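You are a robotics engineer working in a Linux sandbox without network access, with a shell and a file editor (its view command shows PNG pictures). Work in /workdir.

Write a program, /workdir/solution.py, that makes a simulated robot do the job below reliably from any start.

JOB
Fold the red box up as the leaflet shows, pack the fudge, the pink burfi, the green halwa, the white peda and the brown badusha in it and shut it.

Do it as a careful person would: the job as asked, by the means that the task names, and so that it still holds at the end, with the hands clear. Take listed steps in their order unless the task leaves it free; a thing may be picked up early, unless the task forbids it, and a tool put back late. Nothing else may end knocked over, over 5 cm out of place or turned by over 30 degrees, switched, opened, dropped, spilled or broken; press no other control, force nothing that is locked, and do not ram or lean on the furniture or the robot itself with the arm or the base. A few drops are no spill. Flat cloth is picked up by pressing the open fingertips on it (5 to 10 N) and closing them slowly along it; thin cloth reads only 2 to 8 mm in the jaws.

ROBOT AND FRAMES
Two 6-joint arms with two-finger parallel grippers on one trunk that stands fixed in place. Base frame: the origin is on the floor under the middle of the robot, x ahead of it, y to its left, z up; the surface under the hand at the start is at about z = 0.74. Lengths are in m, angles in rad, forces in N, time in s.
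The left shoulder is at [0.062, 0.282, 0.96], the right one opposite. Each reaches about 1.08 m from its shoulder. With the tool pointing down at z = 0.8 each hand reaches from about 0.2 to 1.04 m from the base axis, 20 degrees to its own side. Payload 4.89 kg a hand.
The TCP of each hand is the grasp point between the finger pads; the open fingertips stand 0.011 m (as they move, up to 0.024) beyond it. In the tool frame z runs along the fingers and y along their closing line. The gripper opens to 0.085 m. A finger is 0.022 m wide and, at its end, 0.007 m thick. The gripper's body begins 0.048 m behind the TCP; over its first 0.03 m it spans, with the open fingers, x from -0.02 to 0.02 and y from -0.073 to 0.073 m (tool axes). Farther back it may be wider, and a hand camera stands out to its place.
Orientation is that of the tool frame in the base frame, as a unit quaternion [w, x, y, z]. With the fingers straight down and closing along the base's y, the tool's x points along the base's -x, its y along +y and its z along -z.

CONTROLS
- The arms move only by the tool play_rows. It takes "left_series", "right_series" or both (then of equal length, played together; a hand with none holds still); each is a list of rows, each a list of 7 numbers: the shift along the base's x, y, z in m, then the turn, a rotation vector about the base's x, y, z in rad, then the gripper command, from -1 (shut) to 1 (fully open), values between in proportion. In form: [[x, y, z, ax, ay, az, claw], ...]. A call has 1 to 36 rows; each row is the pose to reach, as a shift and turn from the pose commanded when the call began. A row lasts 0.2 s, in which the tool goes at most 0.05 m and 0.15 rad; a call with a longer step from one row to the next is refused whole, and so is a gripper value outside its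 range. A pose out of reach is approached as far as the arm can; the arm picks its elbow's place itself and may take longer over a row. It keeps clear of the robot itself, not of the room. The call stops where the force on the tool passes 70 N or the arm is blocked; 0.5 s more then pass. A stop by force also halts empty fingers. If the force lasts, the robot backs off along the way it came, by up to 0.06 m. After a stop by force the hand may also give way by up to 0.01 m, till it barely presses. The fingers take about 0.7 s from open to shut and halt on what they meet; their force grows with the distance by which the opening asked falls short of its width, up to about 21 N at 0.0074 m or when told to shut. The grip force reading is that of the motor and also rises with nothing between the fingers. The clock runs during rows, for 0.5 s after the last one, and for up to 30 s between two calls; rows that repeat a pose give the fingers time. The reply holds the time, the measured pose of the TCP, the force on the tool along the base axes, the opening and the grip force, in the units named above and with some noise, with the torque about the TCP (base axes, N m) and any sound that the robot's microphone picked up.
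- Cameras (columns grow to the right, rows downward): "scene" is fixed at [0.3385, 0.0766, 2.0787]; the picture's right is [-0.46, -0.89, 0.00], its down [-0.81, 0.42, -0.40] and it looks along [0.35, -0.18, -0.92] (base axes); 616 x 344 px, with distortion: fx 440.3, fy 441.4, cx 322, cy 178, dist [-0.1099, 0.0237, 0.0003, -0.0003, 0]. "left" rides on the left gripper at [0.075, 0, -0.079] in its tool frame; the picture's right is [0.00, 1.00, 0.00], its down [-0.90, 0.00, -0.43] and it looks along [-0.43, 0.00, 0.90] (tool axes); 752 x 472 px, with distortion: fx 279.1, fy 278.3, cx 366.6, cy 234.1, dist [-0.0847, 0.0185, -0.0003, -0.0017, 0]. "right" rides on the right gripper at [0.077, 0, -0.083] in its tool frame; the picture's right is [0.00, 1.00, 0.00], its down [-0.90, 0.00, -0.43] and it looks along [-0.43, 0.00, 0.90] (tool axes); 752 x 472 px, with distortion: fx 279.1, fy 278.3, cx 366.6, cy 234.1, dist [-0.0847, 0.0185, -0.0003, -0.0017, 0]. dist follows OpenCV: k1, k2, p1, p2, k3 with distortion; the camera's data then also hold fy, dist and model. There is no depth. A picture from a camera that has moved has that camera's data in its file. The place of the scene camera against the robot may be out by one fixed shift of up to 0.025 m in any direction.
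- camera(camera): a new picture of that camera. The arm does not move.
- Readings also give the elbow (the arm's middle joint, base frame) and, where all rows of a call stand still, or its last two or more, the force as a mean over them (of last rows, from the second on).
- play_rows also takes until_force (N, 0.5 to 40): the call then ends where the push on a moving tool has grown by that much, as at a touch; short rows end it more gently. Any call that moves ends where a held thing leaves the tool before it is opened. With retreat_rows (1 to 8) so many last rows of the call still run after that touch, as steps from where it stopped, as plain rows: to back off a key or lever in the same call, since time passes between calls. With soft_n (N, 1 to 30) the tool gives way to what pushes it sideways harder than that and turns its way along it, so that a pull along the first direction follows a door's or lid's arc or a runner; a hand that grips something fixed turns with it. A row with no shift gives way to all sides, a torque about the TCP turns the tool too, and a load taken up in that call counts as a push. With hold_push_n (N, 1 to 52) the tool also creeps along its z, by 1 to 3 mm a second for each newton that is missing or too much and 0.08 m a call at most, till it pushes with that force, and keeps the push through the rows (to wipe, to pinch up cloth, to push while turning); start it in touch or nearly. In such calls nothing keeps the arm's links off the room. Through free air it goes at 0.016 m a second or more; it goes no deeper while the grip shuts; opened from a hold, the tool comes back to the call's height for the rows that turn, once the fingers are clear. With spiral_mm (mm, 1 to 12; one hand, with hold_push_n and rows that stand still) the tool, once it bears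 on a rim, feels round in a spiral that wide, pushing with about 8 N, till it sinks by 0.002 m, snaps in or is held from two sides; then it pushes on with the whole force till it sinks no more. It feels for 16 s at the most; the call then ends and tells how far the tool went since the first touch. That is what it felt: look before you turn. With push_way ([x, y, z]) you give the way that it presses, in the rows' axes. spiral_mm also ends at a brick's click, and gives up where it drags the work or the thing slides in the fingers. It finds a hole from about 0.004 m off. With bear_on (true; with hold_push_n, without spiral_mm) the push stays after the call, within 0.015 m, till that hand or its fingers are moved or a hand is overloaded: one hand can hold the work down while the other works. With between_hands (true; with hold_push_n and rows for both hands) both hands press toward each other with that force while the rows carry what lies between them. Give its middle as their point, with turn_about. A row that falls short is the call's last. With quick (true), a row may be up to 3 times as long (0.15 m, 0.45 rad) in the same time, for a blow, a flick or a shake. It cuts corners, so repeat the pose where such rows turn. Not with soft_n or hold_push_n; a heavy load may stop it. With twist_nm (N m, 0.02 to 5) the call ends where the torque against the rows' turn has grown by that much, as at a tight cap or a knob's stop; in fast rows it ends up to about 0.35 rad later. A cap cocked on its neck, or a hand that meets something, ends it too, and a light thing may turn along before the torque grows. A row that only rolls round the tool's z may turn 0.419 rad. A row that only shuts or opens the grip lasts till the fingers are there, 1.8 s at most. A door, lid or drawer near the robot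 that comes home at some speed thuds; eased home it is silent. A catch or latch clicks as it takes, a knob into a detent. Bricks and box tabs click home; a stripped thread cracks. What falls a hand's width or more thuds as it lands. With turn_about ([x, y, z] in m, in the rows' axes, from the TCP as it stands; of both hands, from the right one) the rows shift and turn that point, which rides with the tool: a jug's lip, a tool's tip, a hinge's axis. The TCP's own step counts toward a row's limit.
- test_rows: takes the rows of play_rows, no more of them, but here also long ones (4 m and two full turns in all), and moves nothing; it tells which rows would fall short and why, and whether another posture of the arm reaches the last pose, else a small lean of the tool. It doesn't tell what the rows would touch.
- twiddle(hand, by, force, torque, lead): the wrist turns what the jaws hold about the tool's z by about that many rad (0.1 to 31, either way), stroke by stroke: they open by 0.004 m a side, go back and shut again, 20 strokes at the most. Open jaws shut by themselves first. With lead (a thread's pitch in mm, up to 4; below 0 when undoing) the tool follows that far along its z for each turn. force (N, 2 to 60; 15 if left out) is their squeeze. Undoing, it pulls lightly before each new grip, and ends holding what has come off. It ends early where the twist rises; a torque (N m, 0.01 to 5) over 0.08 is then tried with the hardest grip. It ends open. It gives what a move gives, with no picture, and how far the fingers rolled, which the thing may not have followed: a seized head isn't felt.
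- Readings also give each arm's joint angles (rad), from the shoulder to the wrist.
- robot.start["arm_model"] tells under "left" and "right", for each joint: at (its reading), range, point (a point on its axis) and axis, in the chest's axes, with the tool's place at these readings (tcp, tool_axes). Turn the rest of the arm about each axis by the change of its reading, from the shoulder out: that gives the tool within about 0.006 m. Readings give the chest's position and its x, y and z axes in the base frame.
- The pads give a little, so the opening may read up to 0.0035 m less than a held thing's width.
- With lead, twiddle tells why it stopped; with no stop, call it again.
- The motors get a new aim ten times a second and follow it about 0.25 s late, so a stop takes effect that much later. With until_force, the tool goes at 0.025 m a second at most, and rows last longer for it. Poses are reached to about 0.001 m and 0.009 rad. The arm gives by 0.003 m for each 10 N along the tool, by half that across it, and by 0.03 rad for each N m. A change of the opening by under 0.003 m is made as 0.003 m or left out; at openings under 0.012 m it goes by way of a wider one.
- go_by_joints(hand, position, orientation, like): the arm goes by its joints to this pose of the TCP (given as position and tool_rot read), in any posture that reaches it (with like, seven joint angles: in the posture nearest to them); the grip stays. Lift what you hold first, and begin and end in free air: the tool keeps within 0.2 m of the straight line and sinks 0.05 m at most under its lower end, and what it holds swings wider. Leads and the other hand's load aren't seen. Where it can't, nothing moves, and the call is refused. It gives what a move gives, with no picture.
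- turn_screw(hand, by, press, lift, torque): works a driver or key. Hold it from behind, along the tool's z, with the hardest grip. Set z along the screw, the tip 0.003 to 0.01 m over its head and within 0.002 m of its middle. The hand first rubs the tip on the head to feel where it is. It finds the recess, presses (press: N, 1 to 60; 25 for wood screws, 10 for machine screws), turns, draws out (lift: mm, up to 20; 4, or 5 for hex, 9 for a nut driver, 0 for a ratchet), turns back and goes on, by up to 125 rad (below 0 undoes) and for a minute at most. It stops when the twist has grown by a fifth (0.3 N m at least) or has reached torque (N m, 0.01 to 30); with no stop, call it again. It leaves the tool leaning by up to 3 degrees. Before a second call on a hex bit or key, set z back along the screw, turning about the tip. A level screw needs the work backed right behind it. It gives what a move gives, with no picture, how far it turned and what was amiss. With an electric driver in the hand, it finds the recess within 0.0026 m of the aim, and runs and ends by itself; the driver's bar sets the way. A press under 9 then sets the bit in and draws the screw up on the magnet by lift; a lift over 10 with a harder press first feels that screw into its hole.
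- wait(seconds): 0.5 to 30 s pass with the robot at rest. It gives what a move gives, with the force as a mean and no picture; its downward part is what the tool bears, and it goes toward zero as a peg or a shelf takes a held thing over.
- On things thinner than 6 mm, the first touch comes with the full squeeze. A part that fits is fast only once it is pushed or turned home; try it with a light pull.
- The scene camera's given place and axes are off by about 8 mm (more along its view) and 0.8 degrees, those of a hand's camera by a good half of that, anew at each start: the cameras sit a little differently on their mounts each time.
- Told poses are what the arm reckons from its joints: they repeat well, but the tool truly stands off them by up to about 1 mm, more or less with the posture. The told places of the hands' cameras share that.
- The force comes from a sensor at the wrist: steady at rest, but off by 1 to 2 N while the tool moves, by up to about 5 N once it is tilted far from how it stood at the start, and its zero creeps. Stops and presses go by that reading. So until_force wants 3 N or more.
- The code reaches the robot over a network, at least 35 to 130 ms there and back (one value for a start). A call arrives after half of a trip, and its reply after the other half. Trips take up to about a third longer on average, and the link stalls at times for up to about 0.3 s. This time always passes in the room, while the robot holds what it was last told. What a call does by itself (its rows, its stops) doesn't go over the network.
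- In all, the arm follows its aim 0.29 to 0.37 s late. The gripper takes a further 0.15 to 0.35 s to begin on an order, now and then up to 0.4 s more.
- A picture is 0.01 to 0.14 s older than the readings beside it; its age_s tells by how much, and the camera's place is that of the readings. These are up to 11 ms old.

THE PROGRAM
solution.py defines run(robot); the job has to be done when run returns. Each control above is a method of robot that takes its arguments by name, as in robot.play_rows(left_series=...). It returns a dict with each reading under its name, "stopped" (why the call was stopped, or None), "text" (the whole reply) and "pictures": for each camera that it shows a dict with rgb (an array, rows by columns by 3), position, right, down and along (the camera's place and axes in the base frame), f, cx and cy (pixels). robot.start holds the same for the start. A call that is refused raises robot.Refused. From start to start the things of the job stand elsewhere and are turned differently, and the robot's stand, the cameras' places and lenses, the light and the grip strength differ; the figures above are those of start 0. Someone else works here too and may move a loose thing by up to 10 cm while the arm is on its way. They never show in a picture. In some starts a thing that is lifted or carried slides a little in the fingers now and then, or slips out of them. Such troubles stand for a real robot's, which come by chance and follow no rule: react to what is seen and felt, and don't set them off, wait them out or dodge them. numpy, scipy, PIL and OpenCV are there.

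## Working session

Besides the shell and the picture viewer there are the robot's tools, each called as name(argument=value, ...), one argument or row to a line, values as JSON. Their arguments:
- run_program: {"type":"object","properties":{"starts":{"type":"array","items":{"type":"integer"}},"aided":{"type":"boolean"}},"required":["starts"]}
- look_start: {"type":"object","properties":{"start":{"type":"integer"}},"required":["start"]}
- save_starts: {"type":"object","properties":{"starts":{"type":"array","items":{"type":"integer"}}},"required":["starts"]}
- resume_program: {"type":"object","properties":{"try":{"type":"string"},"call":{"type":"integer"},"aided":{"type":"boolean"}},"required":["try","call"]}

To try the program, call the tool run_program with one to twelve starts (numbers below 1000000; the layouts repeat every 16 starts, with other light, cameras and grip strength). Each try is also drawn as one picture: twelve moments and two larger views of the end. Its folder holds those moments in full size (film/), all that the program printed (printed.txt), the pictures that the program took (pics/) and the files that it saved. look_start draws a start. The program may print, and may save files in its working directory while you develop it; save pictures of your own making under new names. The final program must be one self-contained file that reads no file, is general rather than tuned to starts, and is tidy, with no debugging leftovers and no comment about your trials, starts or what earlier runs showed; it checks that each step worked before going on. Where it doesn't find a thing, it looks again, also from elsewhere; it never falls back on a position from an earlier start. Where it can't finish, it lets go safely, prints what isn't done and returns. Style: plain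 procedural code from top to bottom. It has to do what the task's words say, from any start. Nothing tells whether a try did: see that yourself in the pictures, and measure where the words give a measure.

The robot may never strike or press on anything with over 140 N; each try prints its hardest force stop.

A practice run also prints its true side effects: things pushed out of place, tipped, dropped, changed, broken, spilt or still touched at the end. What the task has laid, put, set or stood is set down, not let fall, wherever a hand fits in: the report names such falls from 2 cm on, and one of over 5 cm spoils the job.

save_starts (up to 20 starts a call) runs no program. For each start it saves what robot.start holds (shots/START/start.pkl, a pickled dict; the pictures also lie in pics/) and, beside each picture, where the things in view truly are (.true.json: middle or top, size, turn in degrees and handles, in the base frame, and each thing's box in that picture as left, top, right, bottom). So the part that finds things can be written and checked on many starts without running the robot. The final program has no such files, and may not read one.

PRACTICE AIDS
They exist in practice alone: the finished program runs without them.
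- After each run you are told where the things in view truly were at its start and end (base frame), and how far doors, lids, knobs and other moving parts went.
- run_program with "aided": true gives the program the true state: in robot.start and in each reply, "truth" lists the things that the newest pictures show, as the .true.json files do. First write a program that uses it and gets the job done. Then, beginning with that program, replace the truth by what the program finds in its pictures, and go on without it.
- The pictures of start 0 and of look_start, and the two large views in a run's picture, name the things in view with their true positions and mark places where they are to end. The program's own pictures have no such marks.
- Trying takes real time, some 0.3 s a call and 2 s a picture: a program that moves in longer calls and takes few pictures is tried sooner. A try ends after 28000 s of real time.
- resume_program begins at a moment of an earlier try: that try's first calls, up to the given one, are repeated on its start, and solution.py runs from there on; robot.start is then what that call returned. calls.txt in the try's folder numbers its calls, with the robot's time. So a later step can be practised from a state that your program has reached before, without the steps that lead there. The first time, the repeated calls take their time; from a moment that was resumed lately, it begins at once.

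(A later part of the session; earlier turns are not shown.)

```bash
cd /workdir && cat src/20_see.py src/22_sweets.py
```

```text
# ---------------------------------------------------------------- pictures

def digest(camera, picture):
    """A picture with its colours taken relative to the table's, which cancels the light and the camera's cast."""
    view = dict(camera=camera, place=np.array(picture["position"]),
                axes=np.column_stack([picture[key] for key in ("right", "down", "along")]),
                focal=np.array([picture["f"], picture.get("fy", picture["f"])]),
                middle=np.array([picture["cx"], picture["cy"]]), dist=picture.get("dist", np.zeros(5)))
    rgb = np.asarray(picture["rgb"], np.float32) + 1
    top = np.stack(np.meshgrid(np.arange(0.62, 0.98, 0.005), np.arange(-0.6, 0.4, 0.005), world["table"]), -1)
    colours = sample(rgb, project(view, top[:, :, 0])).reshape(-1, 3)
    colours = colours[(colours[:, 0] < 1.35 * colours[:, 1]) & (colours[:, 1] > 60)]
    if len(colours) > 100:
        world["white"][camera] = np.median(colours[colours[:, 1] >= np.median(colours[:, 1])], axis=0)
    tint = rgb / world["white"].get(camera, np.percentile(rgb, 90, axis=(0, 1))).astype(np.float32)
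    smooth = cv2.GaussianBlur(tint, (0, 0), 0.8)
    bright = smooth[..., 1]
    warm, blue = np.log(smooth[..., 0] / bright), np.log(smooth[..., 2] / bright)
    red = (warm > 0.5) & (blue > -0.2) & (smooth[..., 0] > 0.14)
    table = (np.abs(warm) < 0.12) & (blue > -0.2) & (blue < 0.08) & (bright > 0.4)
    view.update(tint=tint, bright=bright, warm=warm, blue=blue, redness=tint[..., 0] - tint[..., 1],
                box=red.astype(np.float32) - table)
    return view


def take(*cameras):
    return [digest(camera, world["robot"].camera(camera=camera)["pictures"][camera]) for camera in cameras]


def project(view, points, mount=None):
    """The pixels of base-frame points. `mount` (mm and degrees) is how far the camera sits off its told place."""
    mount = world["mounts"][view["camera"]] if mount is None else mount
    local = (points - view["place"]) @ view["axes"] - mount[:3] / 1000
    local = local @ Rotation.from_rotvec(np.radians(mount[3:])).as_matrix()
    x, y = np.moveaxis(local[..., :2] / np.maximum(local[..., 2:], 0.005), -1, 0)
    k1, k2, p1, p2, k3 = view["dist"]
    r2 = np.minimum(x * x + y * y, 4.0)
    scale = 1 + r2 * (k1 + r2 * (k2 + r2 * k3))
    skew = 2 * np.clip(p1 * y + p2 * x, -0.02, 0.02)
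    return np.stack([x * (scale + skew) + p2 * r2, y * (scale + skew) + p1 * r2], -1) * view["focal"] + view["middle"]


def sample(image, pixels):
    return cv2.remap(image, np.clip(pixels, -9, 9999).astype(np.float32), None, cv2.INTER_LINEAR)


def filled(outlines, size):
    mask = np.zeros(size, np.uint8)
    for outline in outlines:
        cv2.fillPoly(mask, [np.round(np.clip(outline, -4000, 4000) * 8).astype(np.int32)], 1, shift=3)
    return mask


CELL = 0.004
PLAN = np.stack(np.meshgrid(np.arange(0.3, 1.3, CELL), np.arange(-0.85, 0.7, CELL), indexing="ij"), -1)


def from_above(view, image, height=0.0):
    """An image of this view, laid out on the cells of PLAN at `height` mm over the table."""
    level = np.full((*PLAN.shape[:2], 1), world["table"] + height / 1000)
    return sample(image, project(view, np.concatenate([PLAN, level], -1)))


def stencil(outlines, half):
    """Outlines (base x, y about their thing's origin) as a mask of cells, with the origin in its middle."""
    count = int(half / CELL)
    return filled([outline[:, 1::-1] / CELL + count for outline in outlines], (2 * count + 1,) * 2).astype(np.float32)


def matches(plan, mask):
    return cv2.filter2D(plan, -1, mask, borderType=cv2.BORDER_CONSTANT)


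# ---------------------------------------------------------------- the box as hinged panels

def both_halves(*half):
    return [*half, *[(u, -v) for u, v in half[::-1]]]


SIDES = {-1: "near", 1: "far"}
ENDS = {-1: "front", 1: "back"}
WING = [(138.7, 72), (142.5, 83), (150, 92), (163, 102), (186.5, 114.5), (262, 114.5), (278.2, 72)]
EAR = [(78.5, 79.5), (137.4, 79.5), (137.4, 115.5), (117.5, 125.5), (78.5, 125.5)]
PANELS = {  # name: the panel it hangs on, a point of the crease, the azimuth away from the crease, the outline
    "base": (None, (0, 0), 0, both_halves((-81.9, 76.5), (81.9, 76.5))),
    "front wall": ("base", (-81.9, 0), 180, both_halves((-132.8, 77.5), (-81.9, 77.5))),
    "wall top": ("front wall", (-132.8, 0), 180, both_halves((-139.7, 73.5), (-132.8, 73.5))),
    "inner wall": ("wall top", (-139.7, 0), 180,
                   both_halves((-188.5, 25), (-191.7, 25), (-191.7, 59), (-188.5, 59), (-188.5, 72.5), (-139.7, 72.5))),
    "back wall": ("base", (81.9, 0), 0, both_halves((81.9, 76), (133, 76))),
    "lid": ("back wall", (133, 0), 0, both_halves((133, 72), (285, 72))),
    "flap": ("lid", (285, 0), 0, both_halves((285, 66.7), (327.5, 55))),
    **{f"{name} wing": ("lid", (0, 72 * side), 90 * side, [(u, v * side) for u, v in WING])
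       for side, name in SIDES.items()},
    **{f"{name} side": ("base", (0, 76.5 * side), 90 * side,
                        [(u, v * side) for u, v in ((-78.5, 76.5), (78.5, 76.5), (78.5, 127.5), (-78.5, 127.5))])
       for side, name in SIDES.items()},
    **{f"{name} {place} ear": (f"{name} side", (78.5 * end, 0), 90 - 90 * end, [(u * end, v * side) for u, v in EAR])
       for side, name in SIDES.items() for end, place in ENDS.items()},
}


def rim_marks(outline, pitch=5.0):
    """Points along an outline, on the card's middle plane, and the outline's direction at each."""
    corners = np.array([(u, v, 1.5) for u, v in outline])
    points, ways = [], []
    for start, end in zip(corners, np.roll(corners, -1, axis=0)):
        length = np.linalg.norm(end - start)
        count = int(np.ceil(length / pitch))
        points += [start + (end - start) * part for part in (np.arange(count) + 0.5) / count]
        ways += [(end - start) / length] * count
    return np.array(points), np.array(ways)


RIMS = {name: rim_marks(panel[3]) for name, panel in PANELS.items()}
CORNERS = {name: np.array([(u, v, 1.5) for u, v in panel[3]]) for name, panel in PANELS.items()}


def panel_frames(box, bends):
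    """For each panel the axes and the origin that take its flat points (mm) into the base frame."""
    frames = {}
    for name, (parent, crease, out, _) in PANELS.items():
        if parent is None:
            frames[name] = turn(UP, box[2]), on_box([0, 0, 0], box)
            continue
        axes, origin = frames[parent]
        bent, crease = axes @ turn(heading(out - 90), bends[name]), np.array([*crease, 1.5]) / 1000
        frames[name] = bent, origin + (axes - bent) @ crease
    return frames


def on_face(frame, points, eye):
    """Flat points of a panel in the base frame, on the face of the card that is turned to `eye`."""
    axes, origin = frame
    return origin + (points + UP * 1.5 * np.sign((eye - origin) @ axes[:, 2] - 0.0015)) @ axes.T / 1000


def silhouette(view, frames):
    outlines = [project(view, on_face(frames[name], CORNERS[name], view["place"])) for name in PANELS]
    return filled(outlines, view["box"].shape)


def cover(views, box, bends):
    """The red pixels, less the table's, that the box would cover."""
    frames = panel_frames(box, bends)
    return sum(cv2.sumElems(cv2.copyTo(view["box"], silhouette(view, frames)))[0] for view in views)


def search_box(views, box, yaws, reach):
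    """The pose, within `reach` of `box` and turned by one of `yaws`, at which the box covers most red."""
    plans = [from_above(view, view["box"]) for view in views]
    near = np.hypot(*np.moveaxis(PLAN - box[:2], -1, 0)) < reach
    best = (-np.inf, box)
    for yaw in box[2] + np.asarray(yaws):
        frames, total = panel_frames((*box[:2], yaw), world["bends"]), 0
        for view, plan in zip(views, plans):
            eye, shadows = view["place"], []
            for name in PANELS:
                points = on_face(frames[name], CORNERS[name], eye) - eye
                stretch = np.clip((world["table"] - eye[2]) / np.minimum(points[:, 2:], -1e-3), 0, 3)
                shadows.append((eye + points * stretch)[:, :2] - box[:2])
            total = total + matches(plan, stencil(shadows, 0.4))
        cell = np.unravel_index(np.argmax(np.where(near, total, -np.inf)), near.shape)
        best = max(best, (total[cell], (*PLAN[cell], wrap(yaw))))
    return best[1]


def search_bends(views, box, bends, names):
    """Try each of the named creases at all angles, and keep the one that covers most red."""
    bends = dict(bends)
    for name in names:
        angles = np.append(bends[name], np.arange(-10.0 if "ear" in name else 0.0, 121, 6))
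        scores = [cover(views, box, {**bends, name: angle}) - 3 * abs(angle - bends[name]) for angle in angles]
        bends[name] = angles[np.argmax(scores)]
    return bends


def edge_marks(view, frames, reach):
    """For the rim points on the box's silhouette: where, within `reach` pixels across the rim, the red ends."""
    mask = silhouette(view, frames)
    points, ahead = (np.concatenate([on_face(frames[name], RIMS[name][0] + RIMS[name][1] * step, view["place"])
                                     for name in PANELS]) for step in (0, 1))
    pixels = project(view, points)
    along = project(view, ahead) - pixels
    outward = along[:, ::-1] * [1, -1] / (np.linalg.norm(along, axis=1, keepdims=True) + 1e-9)

    def across(image, steps):
        return sample(image, pixels[:, None] + outward[:, None] * np.asarray(steps, float)[None, :, None])

    outward *= np.where(across(mask, [2.5]) > 0, -1, 1)
    clear = (across(mask, [-3, -1.5, 2, 4, 6]) == [1, 1, 0, 0, 0]).all(axis=1)
    steps = np.arange(-reach - 4, reach + 4.1, 0.5)
    kind, redness, bright = (across(view[key], steps) for key in ("box", "redness", "bright"))
    drop = redness[:, 6:-10] - redness[:, 10:-6]
    fits = (kind[:, 3:-13] > 0.5) & (kind[:, 14:-2] < 0.5) & (np.minimum(bright[:, 13:-3], bright[:, 16:]) > 0.33)
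    peak = np.argmax(drop * fits * (1 - 0.3 * np.abs(steps[8:-8]) / reach), axis=1)
    rows = np.arange(len(peak))
    around = np.clip(peak[:, None] + np.arange(-3, 4), 0, drop.shape[1] - 1)
    weights = np.maximum(drop[rows[:, None], around] - 0.4 * drop[rows, peak, None], 1e-6)
    offset = (weights * steps[8:-8][around]).sum(axis=1) / weights.sum(axis=1)
    keep = np.flatnonzero(clear & fits[rows, peak] & (drop[rows, peak] > 0.06))
    return keep, outward[keep], (pixels + outward * offset[:, None])[keep]


def fit_box(views, box, bends, free=(), calibrate=()):
    """Fit the box's pose, the `free` creases and the mounts of the cameras in `calibrate` to the red edges.

    Returns the pose, the creases' angles and the count of edge points that agree with them.
    """
    def unpack(values):
        mounts = dict(zip(calibrate, values[3 + len(free):].reshape(-1, 6)))
        return (*values[:2] / 1000, values[2]), {**bends, **dict(zip(free, values[3:]))}, {**world["mounts"], **mounts}

    def misses(values):
        pose, angles, mounts = unpack(values)
        frames, gaps = panel_frames(pose, angles), []
        for view, (keep, outward, found) in zip(views, marks):
            points = np.concatenate([on_face(frames[name], RIMS[name][0], view["place"]) for name in PANELS])[keep]
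            gap = ((project(view, points, mounts[view["camera"]]) - found) * outward).sum(axis=1) / (reach / 8)
            gaps.append(np.sign(gap) * np.sqrt(np.log1p(gap ** 2)))
        return np.concatenate([*gaps, (values - expected) / spread])

    expected = np.array([box[0] * 1000, box[1] * 1000, box[2], *[bends[name] for name in free], *[0] * 6 * len(calibrate)])
    spread = np.array([8, 8, 3, *[8] * len(free), *[2, 2, 2, 0.2, 0.2, 0.2] * len(calibrate)])
    values = np.concatenate([expected[:3 + len(free)], *[world["mounts"][camera] for camera in calibrate]])
    for reach in (14, 8, 4):
        frames = panel_frames(*unpack(values)[:2])
        marks = [edge_marks(view, frames, reach) for view in views]
        fit = least_squares(misses, values, x_scale=spread, max_nfev=12, ftol=1e-4)
        values, world["mounts"] = fit.x, unpack(fit.x)[2]
    return *unpack(values)[:2], int((np.abs(fit.fun[:-len(values)]) < 1.3).sum())


# ---------------------------------------------------------------- the sweets and the table

SWEETS = {  # name: length, breadth and height in mm, and the logs of red and of blue over green
    "fudge": (56, 30, 22, 0.22, -0.62),
    "pink burfi": (36, 36, 20, 0.2, 0.13),
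    "green halwa": (46, 30, 21, -0.28, -0.61),
    "white peda": (39, 39, 18, 0.0, 0.0),
    "brown badusha": (46, 46, 21, 0.39, -0.46),
}
ROUND = ("white peda", "brown badusha")
TRAY_TOP = 4.0


def sweet_colour(view, name):
    """1 where a pixel has this sweet's colour, -1 where it has another, 0 where it is as dark as the fingers."""
    gaps = {other: np.hypot((view["warm"] - warm) / 0.14, (view["blue"] - blue) / (0.1 + 0.4 * abs(blue)))
            for other, (*_, warm, blue) in SWEETS.items()}
    like = (gaps[name] < 1.15) & (gaps[name] <= np.minimum.reduce(list(gaps.values())))
    like = like * np.clip((view["bright"] - 0.62) / 0.25 if name == "white peda" else view["bright"] * 8 - 1, 0, 1)
    return np.where(view["tint"].max(axis=2) > 0.3, 2 * like - 1, 0).astype(np.float32)


def sweet_outline(name, yaw, margin=0.0):
    """The sweet's outline about its middle, in m along the base axes."""
    half = np.array([*SWEETS[name][:2], 0]) / 2 + margin
    unit = [heading(angle) for angle in range(0, 360, 20)] if name in ROUND else [[1, 1, 0], [-1, 1, 0], [-1, -1, 0], [1, -1, 0]]
    return (unit * half) @ turn(UP, yaw).T / 1000


def find_sweet(views, name, near, reach):
    """The sweet's pose (x, y, yaw) within `reach` of `near`, or None if no such thing shows there."""
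    colours = [sweet_colour(view, name) for view in views]
    height = SWEETS[name][2]
    plans = [from_above(view, colour, TRAY_TOP + 0.7 * height) for view, colour in zip(views, colours)]
    plan = sum(plans) / np.maximum(sum(np.abs(plan) for plan in plans), 1)
    allowed = (np.hypot(*np.moveaxis(PLAN - near[:2], -1, 0)) < reach) & (off_edge(PLAN) > 0.01)
    best = (-np.inf,)
    for yaw in [0] if name in ROUND else range(0, 180, 15):
        core, body, halo = (stencil([sweet_outline(name, yaw, margin)], 0.06) for margin in (-4, 4, 14))
        score = matches(plan, core / core.sum() - (halo - body) / (halo - body).sum())
        cell = np.unravel_index(np.argmax(np.where(allowed, score, -np.inf)), score.shape)
        best = max(best, (score[cell], *PLAN[cell], yaw))
    if best[0] < 0.7:
        return None

    def covered(pose):
        foot = sweet_outline(name, pose[2], -0.5) + [pose[0], pose[1], world["table"] + TRAY_TOP / 1000]
        total = 0.0
        for view, colour in zip(views, colours):
            pixels = np.clip(project(view, np.vstack([foot, foot + UP * (height - 1) / 1000])), -900, 1900)
            corner = np.floor(pixels.min(axis=0))
            mask = filled([cv2.convexHull(np.float32(pixels - corner) * 3 + 1)], np.int32(np.ptp(pixels, axis=0)[::-1] + 2) * 3)
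            mask = cv2.resize(np.float32(mask), None, fx=1 / 3, fy=1 / 3, interpolation=cv2.INTER_AREA)
            total += (mask * sample(colour, np.stack(np.indices(mask.shape)[::-1], -1) + corner)).sum()
        return total

    pose = np.array(best[1:], float)
    steps = np.diag([0.001, 0.001, 2.0])[:2 if name in ROUND else 3]
    for size in (4, 2, 2, 1, 1, 0.5, 0.5):
        for step in steps * size:
            pose = max((pose, pose + step, pose - step), key=covered)
    return tuple(pose)


def off_edge(places):
    """How far places (base x, y) lie behind the table's near edge."""
    x, angle = world["edge"]
    return (np.asarray(places)[..., :2] - [x, 0]) @ heading(angle)[:2]


def find_edge(views):
    """The table's near edge: its x at y = 0, and the azimuth that leads from it straight across the table."""
    steps = 0
    for view in views:
        table, other = (from_above(view, np.float32(view["box"] == kind)) for kind in (-1, 0))
        steps = steps + np.roll(table, -2, axis=0) * np.roll(other, 2, axis=0)
    cells = PLAN[0, :, 1]
    columns = np.flatnonzero((cells > -0.6) & (cells < 0.3))
    lines = [(x, angle) for x in np.arange(0.42, 0.78, CELL) for angle in np.arange(-15, 15.1, 0.5)]
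    return max(lines, key=lambda line: steps[
        np.round((line[0] - cells[columns] * np.tan(np.radians(line[1])) - PLAN[0, 0, 0]) / CELL).astype(int).clip(0), columns].sum())
```

```bash
cd /workdir && cat src/25_look.py
```

```text
# ---------------------------------------------------------------- keeping track of the things

def sees_box(views, box, bends):
    """Whether the pictures show red, and hardly any table, where the box is taken to be."""
    frames = panel_frames(box, bends)
    inside = np.concatenate([view["box"][silhouette(view, frames) > 0] for view in views])
    return (inside > 0).sum() > 1500 and (inside < 0).sum() < 0.08 * (inside > 0).sum()


def look(*creases):
    """Find the box anew, wherever it has got to, and measure the named creases."""
    for yaws, reach in ((range(-24, 25, 6), 0.16), (range(0, 360, 6), 0.6), (range(0, 360, 6), 0.6)):
        views = take("left", "right", "scene")
        box, bends = world["box"], world["bends"]
        found = search_box(views, box, yaws, reach)
        if apart(found, box) > 12:
            found = search_box(views, found, range(-4, 5, 2), 0.04)
            box = max((box, found), key=lambda pose: cover(views, pose, bends))
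        bends = search_bends(views, box, bends, creases)
        box, bends, count = fit_box(views, box, bends, [name for name in bends if bends[name] or name in creases])
        if count > 80 and sees_box(views, box, bends):
            world["box"] = box
            world["bends"].update({name: bends[name] for name in creases})
            return views
        if reach > 0.5:
            stand_back()
        creases = list(PANELS)[1:]
    raise Trouble("the box is not to be seen")


def stand_back():
    """Let go, and take both hands up to where their cameras have the whole table in view."""
    for hand in HANDS:
        if world["pinching"] == hand:
            set_jaws(hand, 30)
    world.update(pinching=None, holding=None)
    play({hand: [above(world[hand], 240)] for hand in HANDS}, step=25)
    play({"left": [(np.array([0.8, 0.17, 1.12]), DOWN, 0.0)], "right": [(np.array([0.74, -0.27, 1.12]), DOWN, 0.0)]})


def overlook(*creases, u=60.0):
    """Look at the box with the right hand's camera from high above it."""
    pose = tips_at([u, 60, 200], attitude(-90))
    move("right", above(world["right"], 130), above(pose, 130))
    return look(*creases)


def reach_for(hand, pose, height=110.0):
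    """Travel to a pose at the box while nothing holds it, with another look from just above."""
    start = world["box"]
    move(hand, above(world[hand], height), above(pose, height))
    look()
    if apart(start, world["box"]) > 15:
        raise Trouble("the box was moved")
    travel(hand, follow(pose, start, world["box"]), height)


def find_sweets(views, names, reach=0.14):
    """Find these sweets anew, each near where it was seen last. Returns those that do not show."""
    found = {name: find_sweet(views, name, np.array(world["sweets"][name]), reach) for name in names}
    world["sweets"].update({name: pose for name, pose in found.items() if pose})
    return [name for name in names if not found[name]]


def note_tray(views):
    """The tray lies under the row of sweets. Keep points along its rim, and the sweets' own places."""
    middle = find_sweet(views, "green halwa", np.array([0.85, 0.1]), 0.7)
    if middle is None:
        return False
    world["sweets"] = dict.fromkeys(SWEETS, middle)
    if find_sweets(views, SWEETS, 0.24):
        return False
    places = np.array([pose[:2] for pose in world["sweets"].values()])
    along, across = np.linalg.svd(places - places.mean(axis=0))[2]
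    rim = rim_marks(both_halves((-150, 60), (150, 60)), 10)[0][:, :2] / 1000
    world["tray"] = np.vstack([places.mean(axis=0) + rim @ [along, across], places])
    return True


def survey():
    """Find the blank, the table's near edge and the tray."""
    first = [digest(camera, picture) for camera, picture in world["robot"].start["pictures"].items()]
    stand_back()
    for shift in (0.07, -0.16, 0.0):
        views = take("left", "right", "scene")
        world["edge"] = find_edge(first + views)
        box = search_box(views, (0.75, -0.15, 0.0), range(0, 360, 6), 0.7)
        world["box"] = fit_box(views, box, world["bends"], calibrate=("left", "right", "scene"))[0]
        if sees_box(views, world["box"], world["bends"]) and note_tray(views):
            return
        play({hand: [(world[hand][0] + [shift, 0, 0], DOWN, 0.0)] for hand in HANDS})
    raise Trouble("the blank or a sweet is not to be seen")


def calibrate():
    """Work out how the cameras sit on their mounts, from views of the flat blank with the hands turned two ways."""
    for _ in range(3):
        views = []
        for left, right in (((-215, 0, 0), (330, 0, 180)), ((-150, 50, -90), (90, 70, -90))):
            poses = {"left": tips_at([*left[:2], 170], attitude(left[2], 15, 215)),
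                     "right": tips_at([*right[:2], 180], attitude(right[2]))}
            play({hand: [above(world[hand], 130), poses[hand]] for hand in HANDS})
            before = world["box"]
            views += look()
        if apart(before, world["box"]) < 10:
            for _ in range(2):
                world["box"] = fit_box(views, world["box"], world["bends"], calibrate=("left", "right", "scene"))[0]
            return
    raise Trouble("the blank does not lie still")


# ---------------------------------------------------------------- where to work

BLANK = [(-138, 138, 128), (-192, 328, 78), (138, 280, 115)]


def clearance(box, zones):
    """How far, in mm, the tray stays off these zones (from u, to u, half width) of a box at this pose."""
    u, v = ((world["tray"] - box[:2]) @ turn(UP, box[2])[:2, :2] * 1000).T
    return min(np.maximum.reduce([low - u, u - high, np.abs(v) - half]).min() for low, high, half in zones)


def best_place(duties, zones, depths, y):
    """The pose of the box, near this y and along the table's edge, at which the hands reach all their `duties`
    and the tray is out of the `zones`. `depths` are the distances from the edge to choose from, the best first."""
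    def cost(box):
        spare = min(spare_reach(hand, follow(pose, world["box"], box)) for hand, pose in duties) * 1000
        return (max(0, 25 - spare) ** 2 + max(0, -clearance(box, zones)) ** 2 * 0.5 + abs(box[1] - y) * 300
                + abs(off_edge(box[:2]) - depths[0]) * 3000 + abs(box[2] + 90 - angle) * 8)

    x, angle = world["edge"]
    places = [(x + (depth - side * sin(angle)) / cos(angle), side, angle - 90 + skew)
              for depth in depths for side in np.arange(-0.4, y + 0.05, 0.015) for skew in (-10, -5, 0, 5)]
    return min(places, key=cost)


def way_round(goal, zones):
    """Poses that take the box to `goal` without pushing the tray."""
    start = np.array(world["box"])
    goal = np.array([*goal[:2], start[2] + wrap(goal[2] - start[2])])

    def route(aside):
        via = (start + goal) / 2 + [0, -aside, 0]
        count = int(apart(start, goal) / 30 + aside / 0.015) + 1
        return [a + (b - a) * part for a, b in ((start, via), (via, goal)) for part in np.arange(1, count + 1) / count]

    return max((route(aside) for aside in np.arange(0, 0.13, 0.02)),
               key=lambda poses: min(8, *[clearance(pose, zones) for pose in poses]))
```

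```bash
cd /workdir && cat src/30_fold.py
```

```text
# ---------------------------------------------------------------- folding

SHUT = -1


def persist(step, *arguments):
    """Do a step, which raises Trouble where it has not worked. After trouble let go, look and try it again."""
    for tries_left in (3, 2, 1, 0):
        try:
            return step(*arguments)
        except Trouble:
            if not tries_left:
                raise
            stand_back()
            look(*[name for name, angle in world["bends"].items() if angle])


def expect(least, **creases):
    """Look whether the creases that were just bent stand at `least` degrees or more."""
    creases = {name.replace("_", " "): angle for name, angle in creases.items()}
    world["bends"].update(creases)
    overlook(*creases, u=200.0 if "wing" in "".join(creases) or "flap" in creases else 60.0)
    for name in creases:
        if world["bends"][name] < least:
            raise Trouble(f"the {name} stands at only {world['bends'][name]:.0f} degrees")


def leaning_in(hand, spot, least):
    """The pose with the shut fingertips just over a spot of the card, leaning to the shoulder as far as need be."""
    toward = SHOULDERS[hand] - on_box([*spot, 0])
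    for lean in range(least, 41, 5):
        axes = attitude(180, lean, np.degrees(np.arctan2(toward[1], toward[0])), 0)
        pose = tips_at([*spot, 10 + tip_drop(axes)], axes)
        if spare_reach(hand, above(pose, 110)) > 0.03:
            break
    return pose


def slide_blank():
    """Drag the blank to its working place with one hand pressing on each end, unless it lies there."""
    for again in range(5):
        goal, start = world["place"], world["box"]
        if apart(start, goal) < 12 + 3 * again:
            return
        if world["holding"]:
            let_go()
        spots = {"left": (-162, 0), "right": max([(215, 0), (215, 50), (215, -50), (150, 50), (150, -50)],
                                                 key=lambda spot: min(off_edge(on_box([*spot, 0])), 0.04))}
        poses = {"left": leaning_in("left", spots["left"], 25), "right": leaning_in("right", spots["right"], 10)}
        play({hand: [above(world[hand], 110), above(poses[hand], 110)] for hand in HANDS})
        look()
        if apart(start, world["box"]) > 15:
            continue
        for hand in HANDS:
            go(hand, poses[hand])
            if not feel(hand, -UP, 16):
                raise Trouble("no card under the sliding hand")
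        look()
        held = {hand: tips(hand) * [1, 1, 0] for hand in HANDS}
        if any(np.hypot(*(held[hand][:2] - spots[hand])) > 20 for hand in HANDS):
            raise Trouble("the blank was moved")
        routes = {hand: [world[hand]] * 3 + [(world[hand][0] + on_box(held[hand], box) - on_box(held[hand]), *world[hand][1:])
                                             for box in way_round(goal, BLANK)] for hand in HANDS}
        play(routes, step=12, hold_push_n=7, push_way=push_way(-UP))
        play({hand: [shifted(hand, UP * 40), shifted(hand, UP * 110)] for hand in HANDS}, step=20)
        world["box"] = goal
        look()
    if apart(world["box"], world["place"]) > 35:
        raise Trouble("the blank does not slide to its working place")


def lay_out():
    duties = [("right", tips_at([55, 152, 30], attitude(-90))), ("right", tips_at([-85, 118, 85], attitude(0))),
              ("left", tips_at([-60, 0, 80], rolling_axes(0))), ("left", tips_at([-50, 0, 110], attitude(-90, 35, 200)))]
    world["place"] = best_place(duties, [(-148, 148, 150), (-240, 340, 88)], np.arange(0.155, 0.11, -0.01), -0.19)
    slide_blank()
    calibrate()


def hold(hand, spot, axes, newtons=45.0):
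    """Set the shut fingers on the card at `spot` and leave them pressing on it, unless they are there."""
    if world["holding"] == (hand, spot):
        return
    let_go()
    reach_for(hand, tips_at([*spot, 9 + tip_drop(axes)], axes))
    if not feel(hand, -UP, 14):
        raise Trouble("no card under the holding hand")
    bear_down(hand, newtons)
    world["holding"] = hand, spot
    look()
    if np.hypot(*(tips(hand)[:2] - spot)) > 15:
        raise Trouble("the box was moved")


def let_go():
    if world["holding"]:
        let_up(world["holding"][0])
    if world["pinching"]:
        set_jaws("left", 30)
        let_up("left", 60)
    world.update(holding=None, pinching=None)


def raise_edge(hand, hinge, out, length, axes, top=45.0, newtons=16.0):
    """Bend a flat flap up by `top` degrees by the friction of the fingers' back, pressed against its edge.

    The flap's crease runs through `hinge` (u, v), and it lies `length` mm from there toward the azimuth `out`.
    """
    hinge, way = np.array([*hinge, 0.0]), heading(out)
    beside = hinge + way * (length + 10) + UP * tip_drop(axes)
    travel(hand, tips_at(beside + UP * 6, axes))
    if not feel(hand, -UP, 9, 3):
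        move(hand, tips_at(beside - UP, axes), step=3)
    feel(hand, -way, 9, 3)
    move(hand, *[world[hand]] * 4, hold_push_n=newtons, push_way=push_way(-way))
    angles = np.linspace(0, top, int(top / 10) + 2)
    for low, high in zip(angles, angles[1:]):
        if np.linalg.norm(force(hand)) < 0.5 * newtons:
            break
        middle = (low + high) / 2
        chord = (UP * cos(middle) - way * sin(middle)) * length * np.radians(high - low)
        move(hand, shifted(hand, chord), step=np.linalg.norm(chord) / 4, hold_push_n=newtons,
             push_way=push_way(-way * cos(middle) - UP * sin(middle)))
    move(hand, shifted(hand, way * (length * (1 - cos(top)) + 20)), step=8)


def over_fold(name, hinge, out, length, axes, end):
    """Sweep a raised flap over with the narrow side of the fingers, so far that it springs back to upright."""
    hinge, way = np.array([*hinge, 1.5]), heading(out)
    travel("right", tips_at(hinge + way * (length + 20) + UP * 4, axes), 65)
    if world["bends"][name] < 30:
        world["bends"][name] = 20.0
        if not feel("right", -way, length * 0.3 + 9, 3):
            raise Trouble(f"the {name} did not come up")
        hinge = hinge + way * ((tips("right") - hinge) @ way - 11 - length * cos(20))
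    route = []
    for angle in np.arange(20, 90, 7):
        across = length * cos(angle) + 11 - np.interp(angle, [20, 60], [2.0, -1.0])
        route.append(hinge + way * across + UP * max(1.5, length * sin(angle) - np.interp(angle, [20, 50], [15, 10])))
    for angle in np.linspace(90, end, 11):
        radius = length - 9
        corner = way * (radius * cos(angle) + 6.5 * sin(angle)) + UP * (radius * sin(angle) - 6.5 * cos(angle))
        route.append(hinge + corner + way * 6 - UP * 5)
    move("right", *[tips_at(point, axes) for point in route], step=8, loaded=True)
    back = route[:-12:-2] + [route[-11] + way * 25]
    move("right", *[tips_at(point, axes) for point in back], tips_at(back[-1] + UP * 40, axes), step=12)


def fold_side(side):
    name = SIDES[side] + " side"
    slide_blank()
    hold("left", (-50, 0), attitude(-90, 35, 200))
    if world["bends"][name] < 12:
        raise_edge("right", (10, 76.5 * side), 90 * side, 51, attitude(0))
    over_fold(name, (55, 76.5 * side), 90 * side, 51, attitude(-90), 158)
    world["bends"].update({f"{SIDES[side]} {end} ear": -13.0 for end in ENDS.values()})
    expect(58, **{name: 72.0})


def fold_ear(end, side):
    """Sweep the ear at this end (-1 front, 1 back) of this side (-1 near, 1 far) round into the box."""
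    slide_blank()
    if end > 0:
        hold("left", (-50, 0), attitude(-90, 35, 200))
    else:
        hold("left", (-170, -45 * side), attitude(-90, 25, 195), 35)
    hinge, axes = np.array([78.5 * end, 76.5 * side, 20.0]), attitude(-90 if end > 0 else 0)
    route = [hinge + 40 * np.array([end * cos(angle), -side * sin(angle), 0]) for angle in np.linspace(-85, 145, 17)]
    travel("right", tips_at(route[0], axes), 85)
    move("right", *[tips_at(point, axes) for point in route], step=10, loaded=True)
    back = route[-2:7:-2]
    move("right", *[tips_at(point, axes) for point in back], tips_at(back[-1] + UP * 55, axes), step=15)
    expect(55, **{f"{SIDES[side]} {ENDS[end]} ear": 78.0})


def rolling_axes(lean, back=24.0):
    """The left hand over the front wall: its jaws lie across the wall, and it leans by `lean` to the front."""
    return turn(box_axes()[:, 1], -lean) @ attitude(-90, back, -90)


def rolling_pose(wall, top, inner, lean, slack, lever=31.0):
    """The pose in which one finger bears on the inner wall, when the front wall, the wall top and the inner wall
    have risen by these angles from the table. The other finger stands `slack` mm outside the front wall."""
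    def ray(angle):
        return np.array([-cos(angle), 0, sin(angle)])

    hinge = np.array([-81.9, 0, 1.5])
    creases = np.cumsum([hinge + 50.9 * ray(wall), 6.9 * ray(top)], axis=0)
    normal, outward, across, shank = ray(inner - 90), ray(wall - 90), ray(180 - lean), ray(90 - lean)
    corners = [across * a + shank * b for a, b in ((0, 0), (6.5, 0), (13, 6.5))]
    pad = creases[1] + lever * ray(inner) + normal * (1.5 - min(normal @ corner for corner in corners))
    snug = max(*((pad - creases) @ across + 2), ((pad - hinge) @ outward - 2) / (across @ outward))
    opening = 0.0 if slack < 0 else float(np.clip(snug + slack, 0, 48))
    axes = rolling_axes(lean)
    return tips_at(pad - across * opening / 2 + UP * tip_drop(rolling_axes(0)), axes, opening)


def staged(stages):
    stages = np.array(stages, float)
    return [rolling_pose(*[np.interp(at, range(len(stages)), column) for column in stages.T])
            for at in np.arange(0, len(stages) - 0.9, 0.5)]


def raise_front():
    """Lift the inner wall off the table, and push the front wall up by it so that its crease takes a set."""
    slide_blank()
    if not world["holding"] or world["holding"][0] == "left":
        let_go()
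        travel("left", tips_at([-215, 0, 110], rolling_axes(0)))
    hold("right", (50, 15), attitude(0, 15, 0), 40)
    if world["bends"]["inner wall"] < 12:
        raise_edge("left", (-137, 0), 180, 51.5, rolling_axes(0), 56)
    go("left", shifted("left", [-20, 0, 0]), tips_at([-215, 0, 10], rolling_axes(30)))
    route = staged([(6, 14, 60, 30, SHUT), (25, 36, 88, 28, SHUT), (50, 61, 113, 25, SHUT), (72, 83, 135, 20, SHUT),
                    (82, 93, 145, 20, SHUT)])
    move("left", tips_at([-187, 0, 9], rolling_axes(30)), *route, step=6, loaded=True)
    move("left", *route[-3:1:-2], step=8, loaded=True)
    go("left", shifted("left", [-25, 0, 0]), rolling_pose(40, 42, 68, 30, 30))
    let_go()
    expect(25, front_wall=45.0)
    world["bends"]["inner wall"] = 26.0


def roll_front():
    """Stand the front wall up, roll the inner wall over the ears and pinch it down.

    The open right hand presses on both back ears meanwhile, which pulls the sides upright and holds the box.
    """
    reach_for("right", tips_at([84, 0, 70], attitude(0), FULL_OPEN))
    if not feel("right", -UP, 32, 7):
        raise Trouble("no back ears under the holding hand")
    bear_down("right", 18)
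    world["holding"] = "right", "ears"
    world["bends"].update({"near side": 90.0, "far side": 90.0})
    look()
    route = staged([(40, 42, 68, 30, 30), (55, 65, 112, 30, 25), (75, 86, 140, 30, 20), (89, 101, 160, 30, 16),
                    (91, 104, 180, 30, 7), (91, 104, 195, 27, 2), (91, 105, 212, 20, 0), (90, 110, 232, 10, 0),
                    (90, 140, 252, 4, 0), (90, 180, 270, 0, 0)])
    if np.linalg.norm(world["left"][0] - route[0][0]) > 0.015:
        travel("left", follow(route[0], world["box"], world["box"]))
    move("left", *route, step=3, swing=2.5, loaded=True)
    world["pinching"] = "left"
    set_jaws("left", 0)
    set_jaws("left", 15)
    move("left", tips_at([-78.5, -4, 11], rolling_axes(0), 15), step=4, loaded=True)
    set_jaws("left", 0)
    if not 7 < opening_of("left") < 12:
        raise Trouble("the inner wall did not roll over")
    world["bends"].update({"front wall": 90.0, "wall top": 85.0, "inner wall": 95.0, "near front ear": 90.0, "far front ear": 90.0})


def click_front():
    """Press the wall's top down beside the pinching hand, till the inner wall's tabs click into their slots."""
    let_up("right", 65)
    world["holding"] = None
    look()
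    travel("right", tips_at([-79, 45, 68], attitude(0, 30, 20)))
    if not feel("right", -UP, 16):
        raise Trouble("no wall top under the pressing hand")
    world["heard"] = ""
    bear_down("right", 25)
    for opening in (14, 0, 40):
        set_jaws("left", opening)
    let_up("right", 65)
    if "click" not in world["heard"]:
        raise Trouble("the inner wall's tabs did not click home")
    set_jaws("left", 0)


def pinch_front():
    """Take hold of the finished front wall with the left hand, unless it holds it."""
    if not world["pinching"]:
        let_go()
        reach_for("left", tips_at([-78.5, 0, 14], rolling_axes(0), 30))
        set_jaws("left", 0)
        world["pinching"] = "left"
        look()
    if not 7 < opening_of("left") < 12 or abs(tips("left")[0] + 78.5) > 6:
        raise Trouble("the left hand has missed the front wall")


BOX = [(-85, 85, 80), (85, 330, 115)]


def drag_box():
    """Draw the box to its working place by its front wall, unless it stands there."""
    for _ in range(3):
        if apart(world["box"], world["place"]) < 20:
            return
        pinch_front()
        move("left", *[follow(world["left"], world["box"], box) for box in way_round(world["place"], BOX)],
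             step=12, swing=2, loaded=True)
        world["box"] = world["place"]
        look()
    raise Trouble("the box does not come to its working place")


def bring_over():
    """Bring the box to where the left hand reaches its lid, and can pack it."""
    duties = [("left", tips_at([165, 0, 110], attitude(-90, 25, 220))), ("left", tips_at([0, 45, 70], attitude(-90, 20, -90))),
              ("right", tips_at([240, 135, 110], attitude(-90, 12, 0))), ("right", tips_at([46, 75, 75], attitude(0)))]
    views = overlook(u=200)
    note_tray(views)
    world["place"] = best_place(duties, [(-115, 85, 110), (85, 360, 145)], np.arange(0.145, 0.08, -0.01), -0.05)
    drag_box()


def hold_lid():
    drag_box()
    lean = 20 if spare_reach("left", tips_at([165, 0, 110], attitude(-90, 20, 220))) > 0.025 else 27
    hold("left", (165, 0), attitude(-90, lean, 220))


def fold_wing(side):
    name = SIDES[side] + " wing"
    hold_lid()
    if world["bends"][name] < 12:
        raise_edge("right", (235, 72 * side), 90 * side, 42.5, attitude(0, 10, 0))
    over_fold(name, (240, 72 * side), 90 * side, 42, attitude(-90, 12, 0), 178)
    expect(82, **{name: 91.0})


def fold_flap():
    """The flap is bent only half way: its spring against the front wall is what keeps the lid shut."""
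    hold_lid()
    if world["bends"]["flap"] < 12:
        raise_edge("right", (285, 0), 0, 42.5, attitude(-90))
    over_fold("flap", (285, 0), 0, 42.5, attitude(0), 100)
    expect(38, flap=52.0)


def crimp_ear(side):
    """Squeeze a back ear against its side, so that it no longer springs out over the back wall."""
    def jaws(u, opening, z=20):
        return tips_at([u, side * (79.5 - max(opening, 10) / 2), z], attitude(0), opening)

    route = [jaws(85, 44), jaws(68, 38), jaws(56, 28), jaws(48, 16)]
    travel("right", jaws(112, 46), 75)
    move("right", *route, jaws(46, 0), jaws(46, 0), step=5, loaded=True)
    move("right", *route[::-1], jaws(100, 46), jaws(100, 46, 75), step=8, loaded=True)


def swung(pose, hinge, angle):
    pivot, spin = on_box(hinge), turn(box_axes()[:, 1], -angle)
    return pivot + spin @ (pose[0] - pivot), spin @ pose[1], pose[2]


def raise_back_wall():
    """Swing the lid up by its near wing till the back wall stands against the ears, so that its crease takes a set."""
    drag_box()
    pinch_front()
    for side in SIDES:
        crimp_ear(side)
        world["bends"][SIDES[side] + " back ear"] = 93.0
    axes = attitude(0, 48, 0)
    grip = tips_at([215, -72, 18], axes, 30)
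    travel("right", (grip[0] - axes[:, 2] * 0.05, axes, 30), 80)
    go("right", grip)
    set_jaws("right", 0)
    if not 1.5 < opening_of("right") < 5:
        raise Trouble("the right hand has missed the lid's wing")
    route = [(swung(world["right"], [81.9, 0, 1.5], angle)[0], attitude(0, 48 - min(angle, 0.7 * angle + 4), 0), 0.0)
             for angle in range(5, 91, 5)]
    move("right", *route, step=12, loaded=True)
    move("right", *route[-2:9:-1], step=12, loaded=True)
    set_jaws("right", 30)
    go("right", above(world["right"], 200), tips_at([300, -40, 240], attitude(-90)))
    world["bends"].update({"back wall": 33.0, "lid": 1.0})
    let_go()
    look("back wall", "lid")
    if world["bends"]["back wall"] < 20:
        raise Trouble("the back wall did not come up")
```

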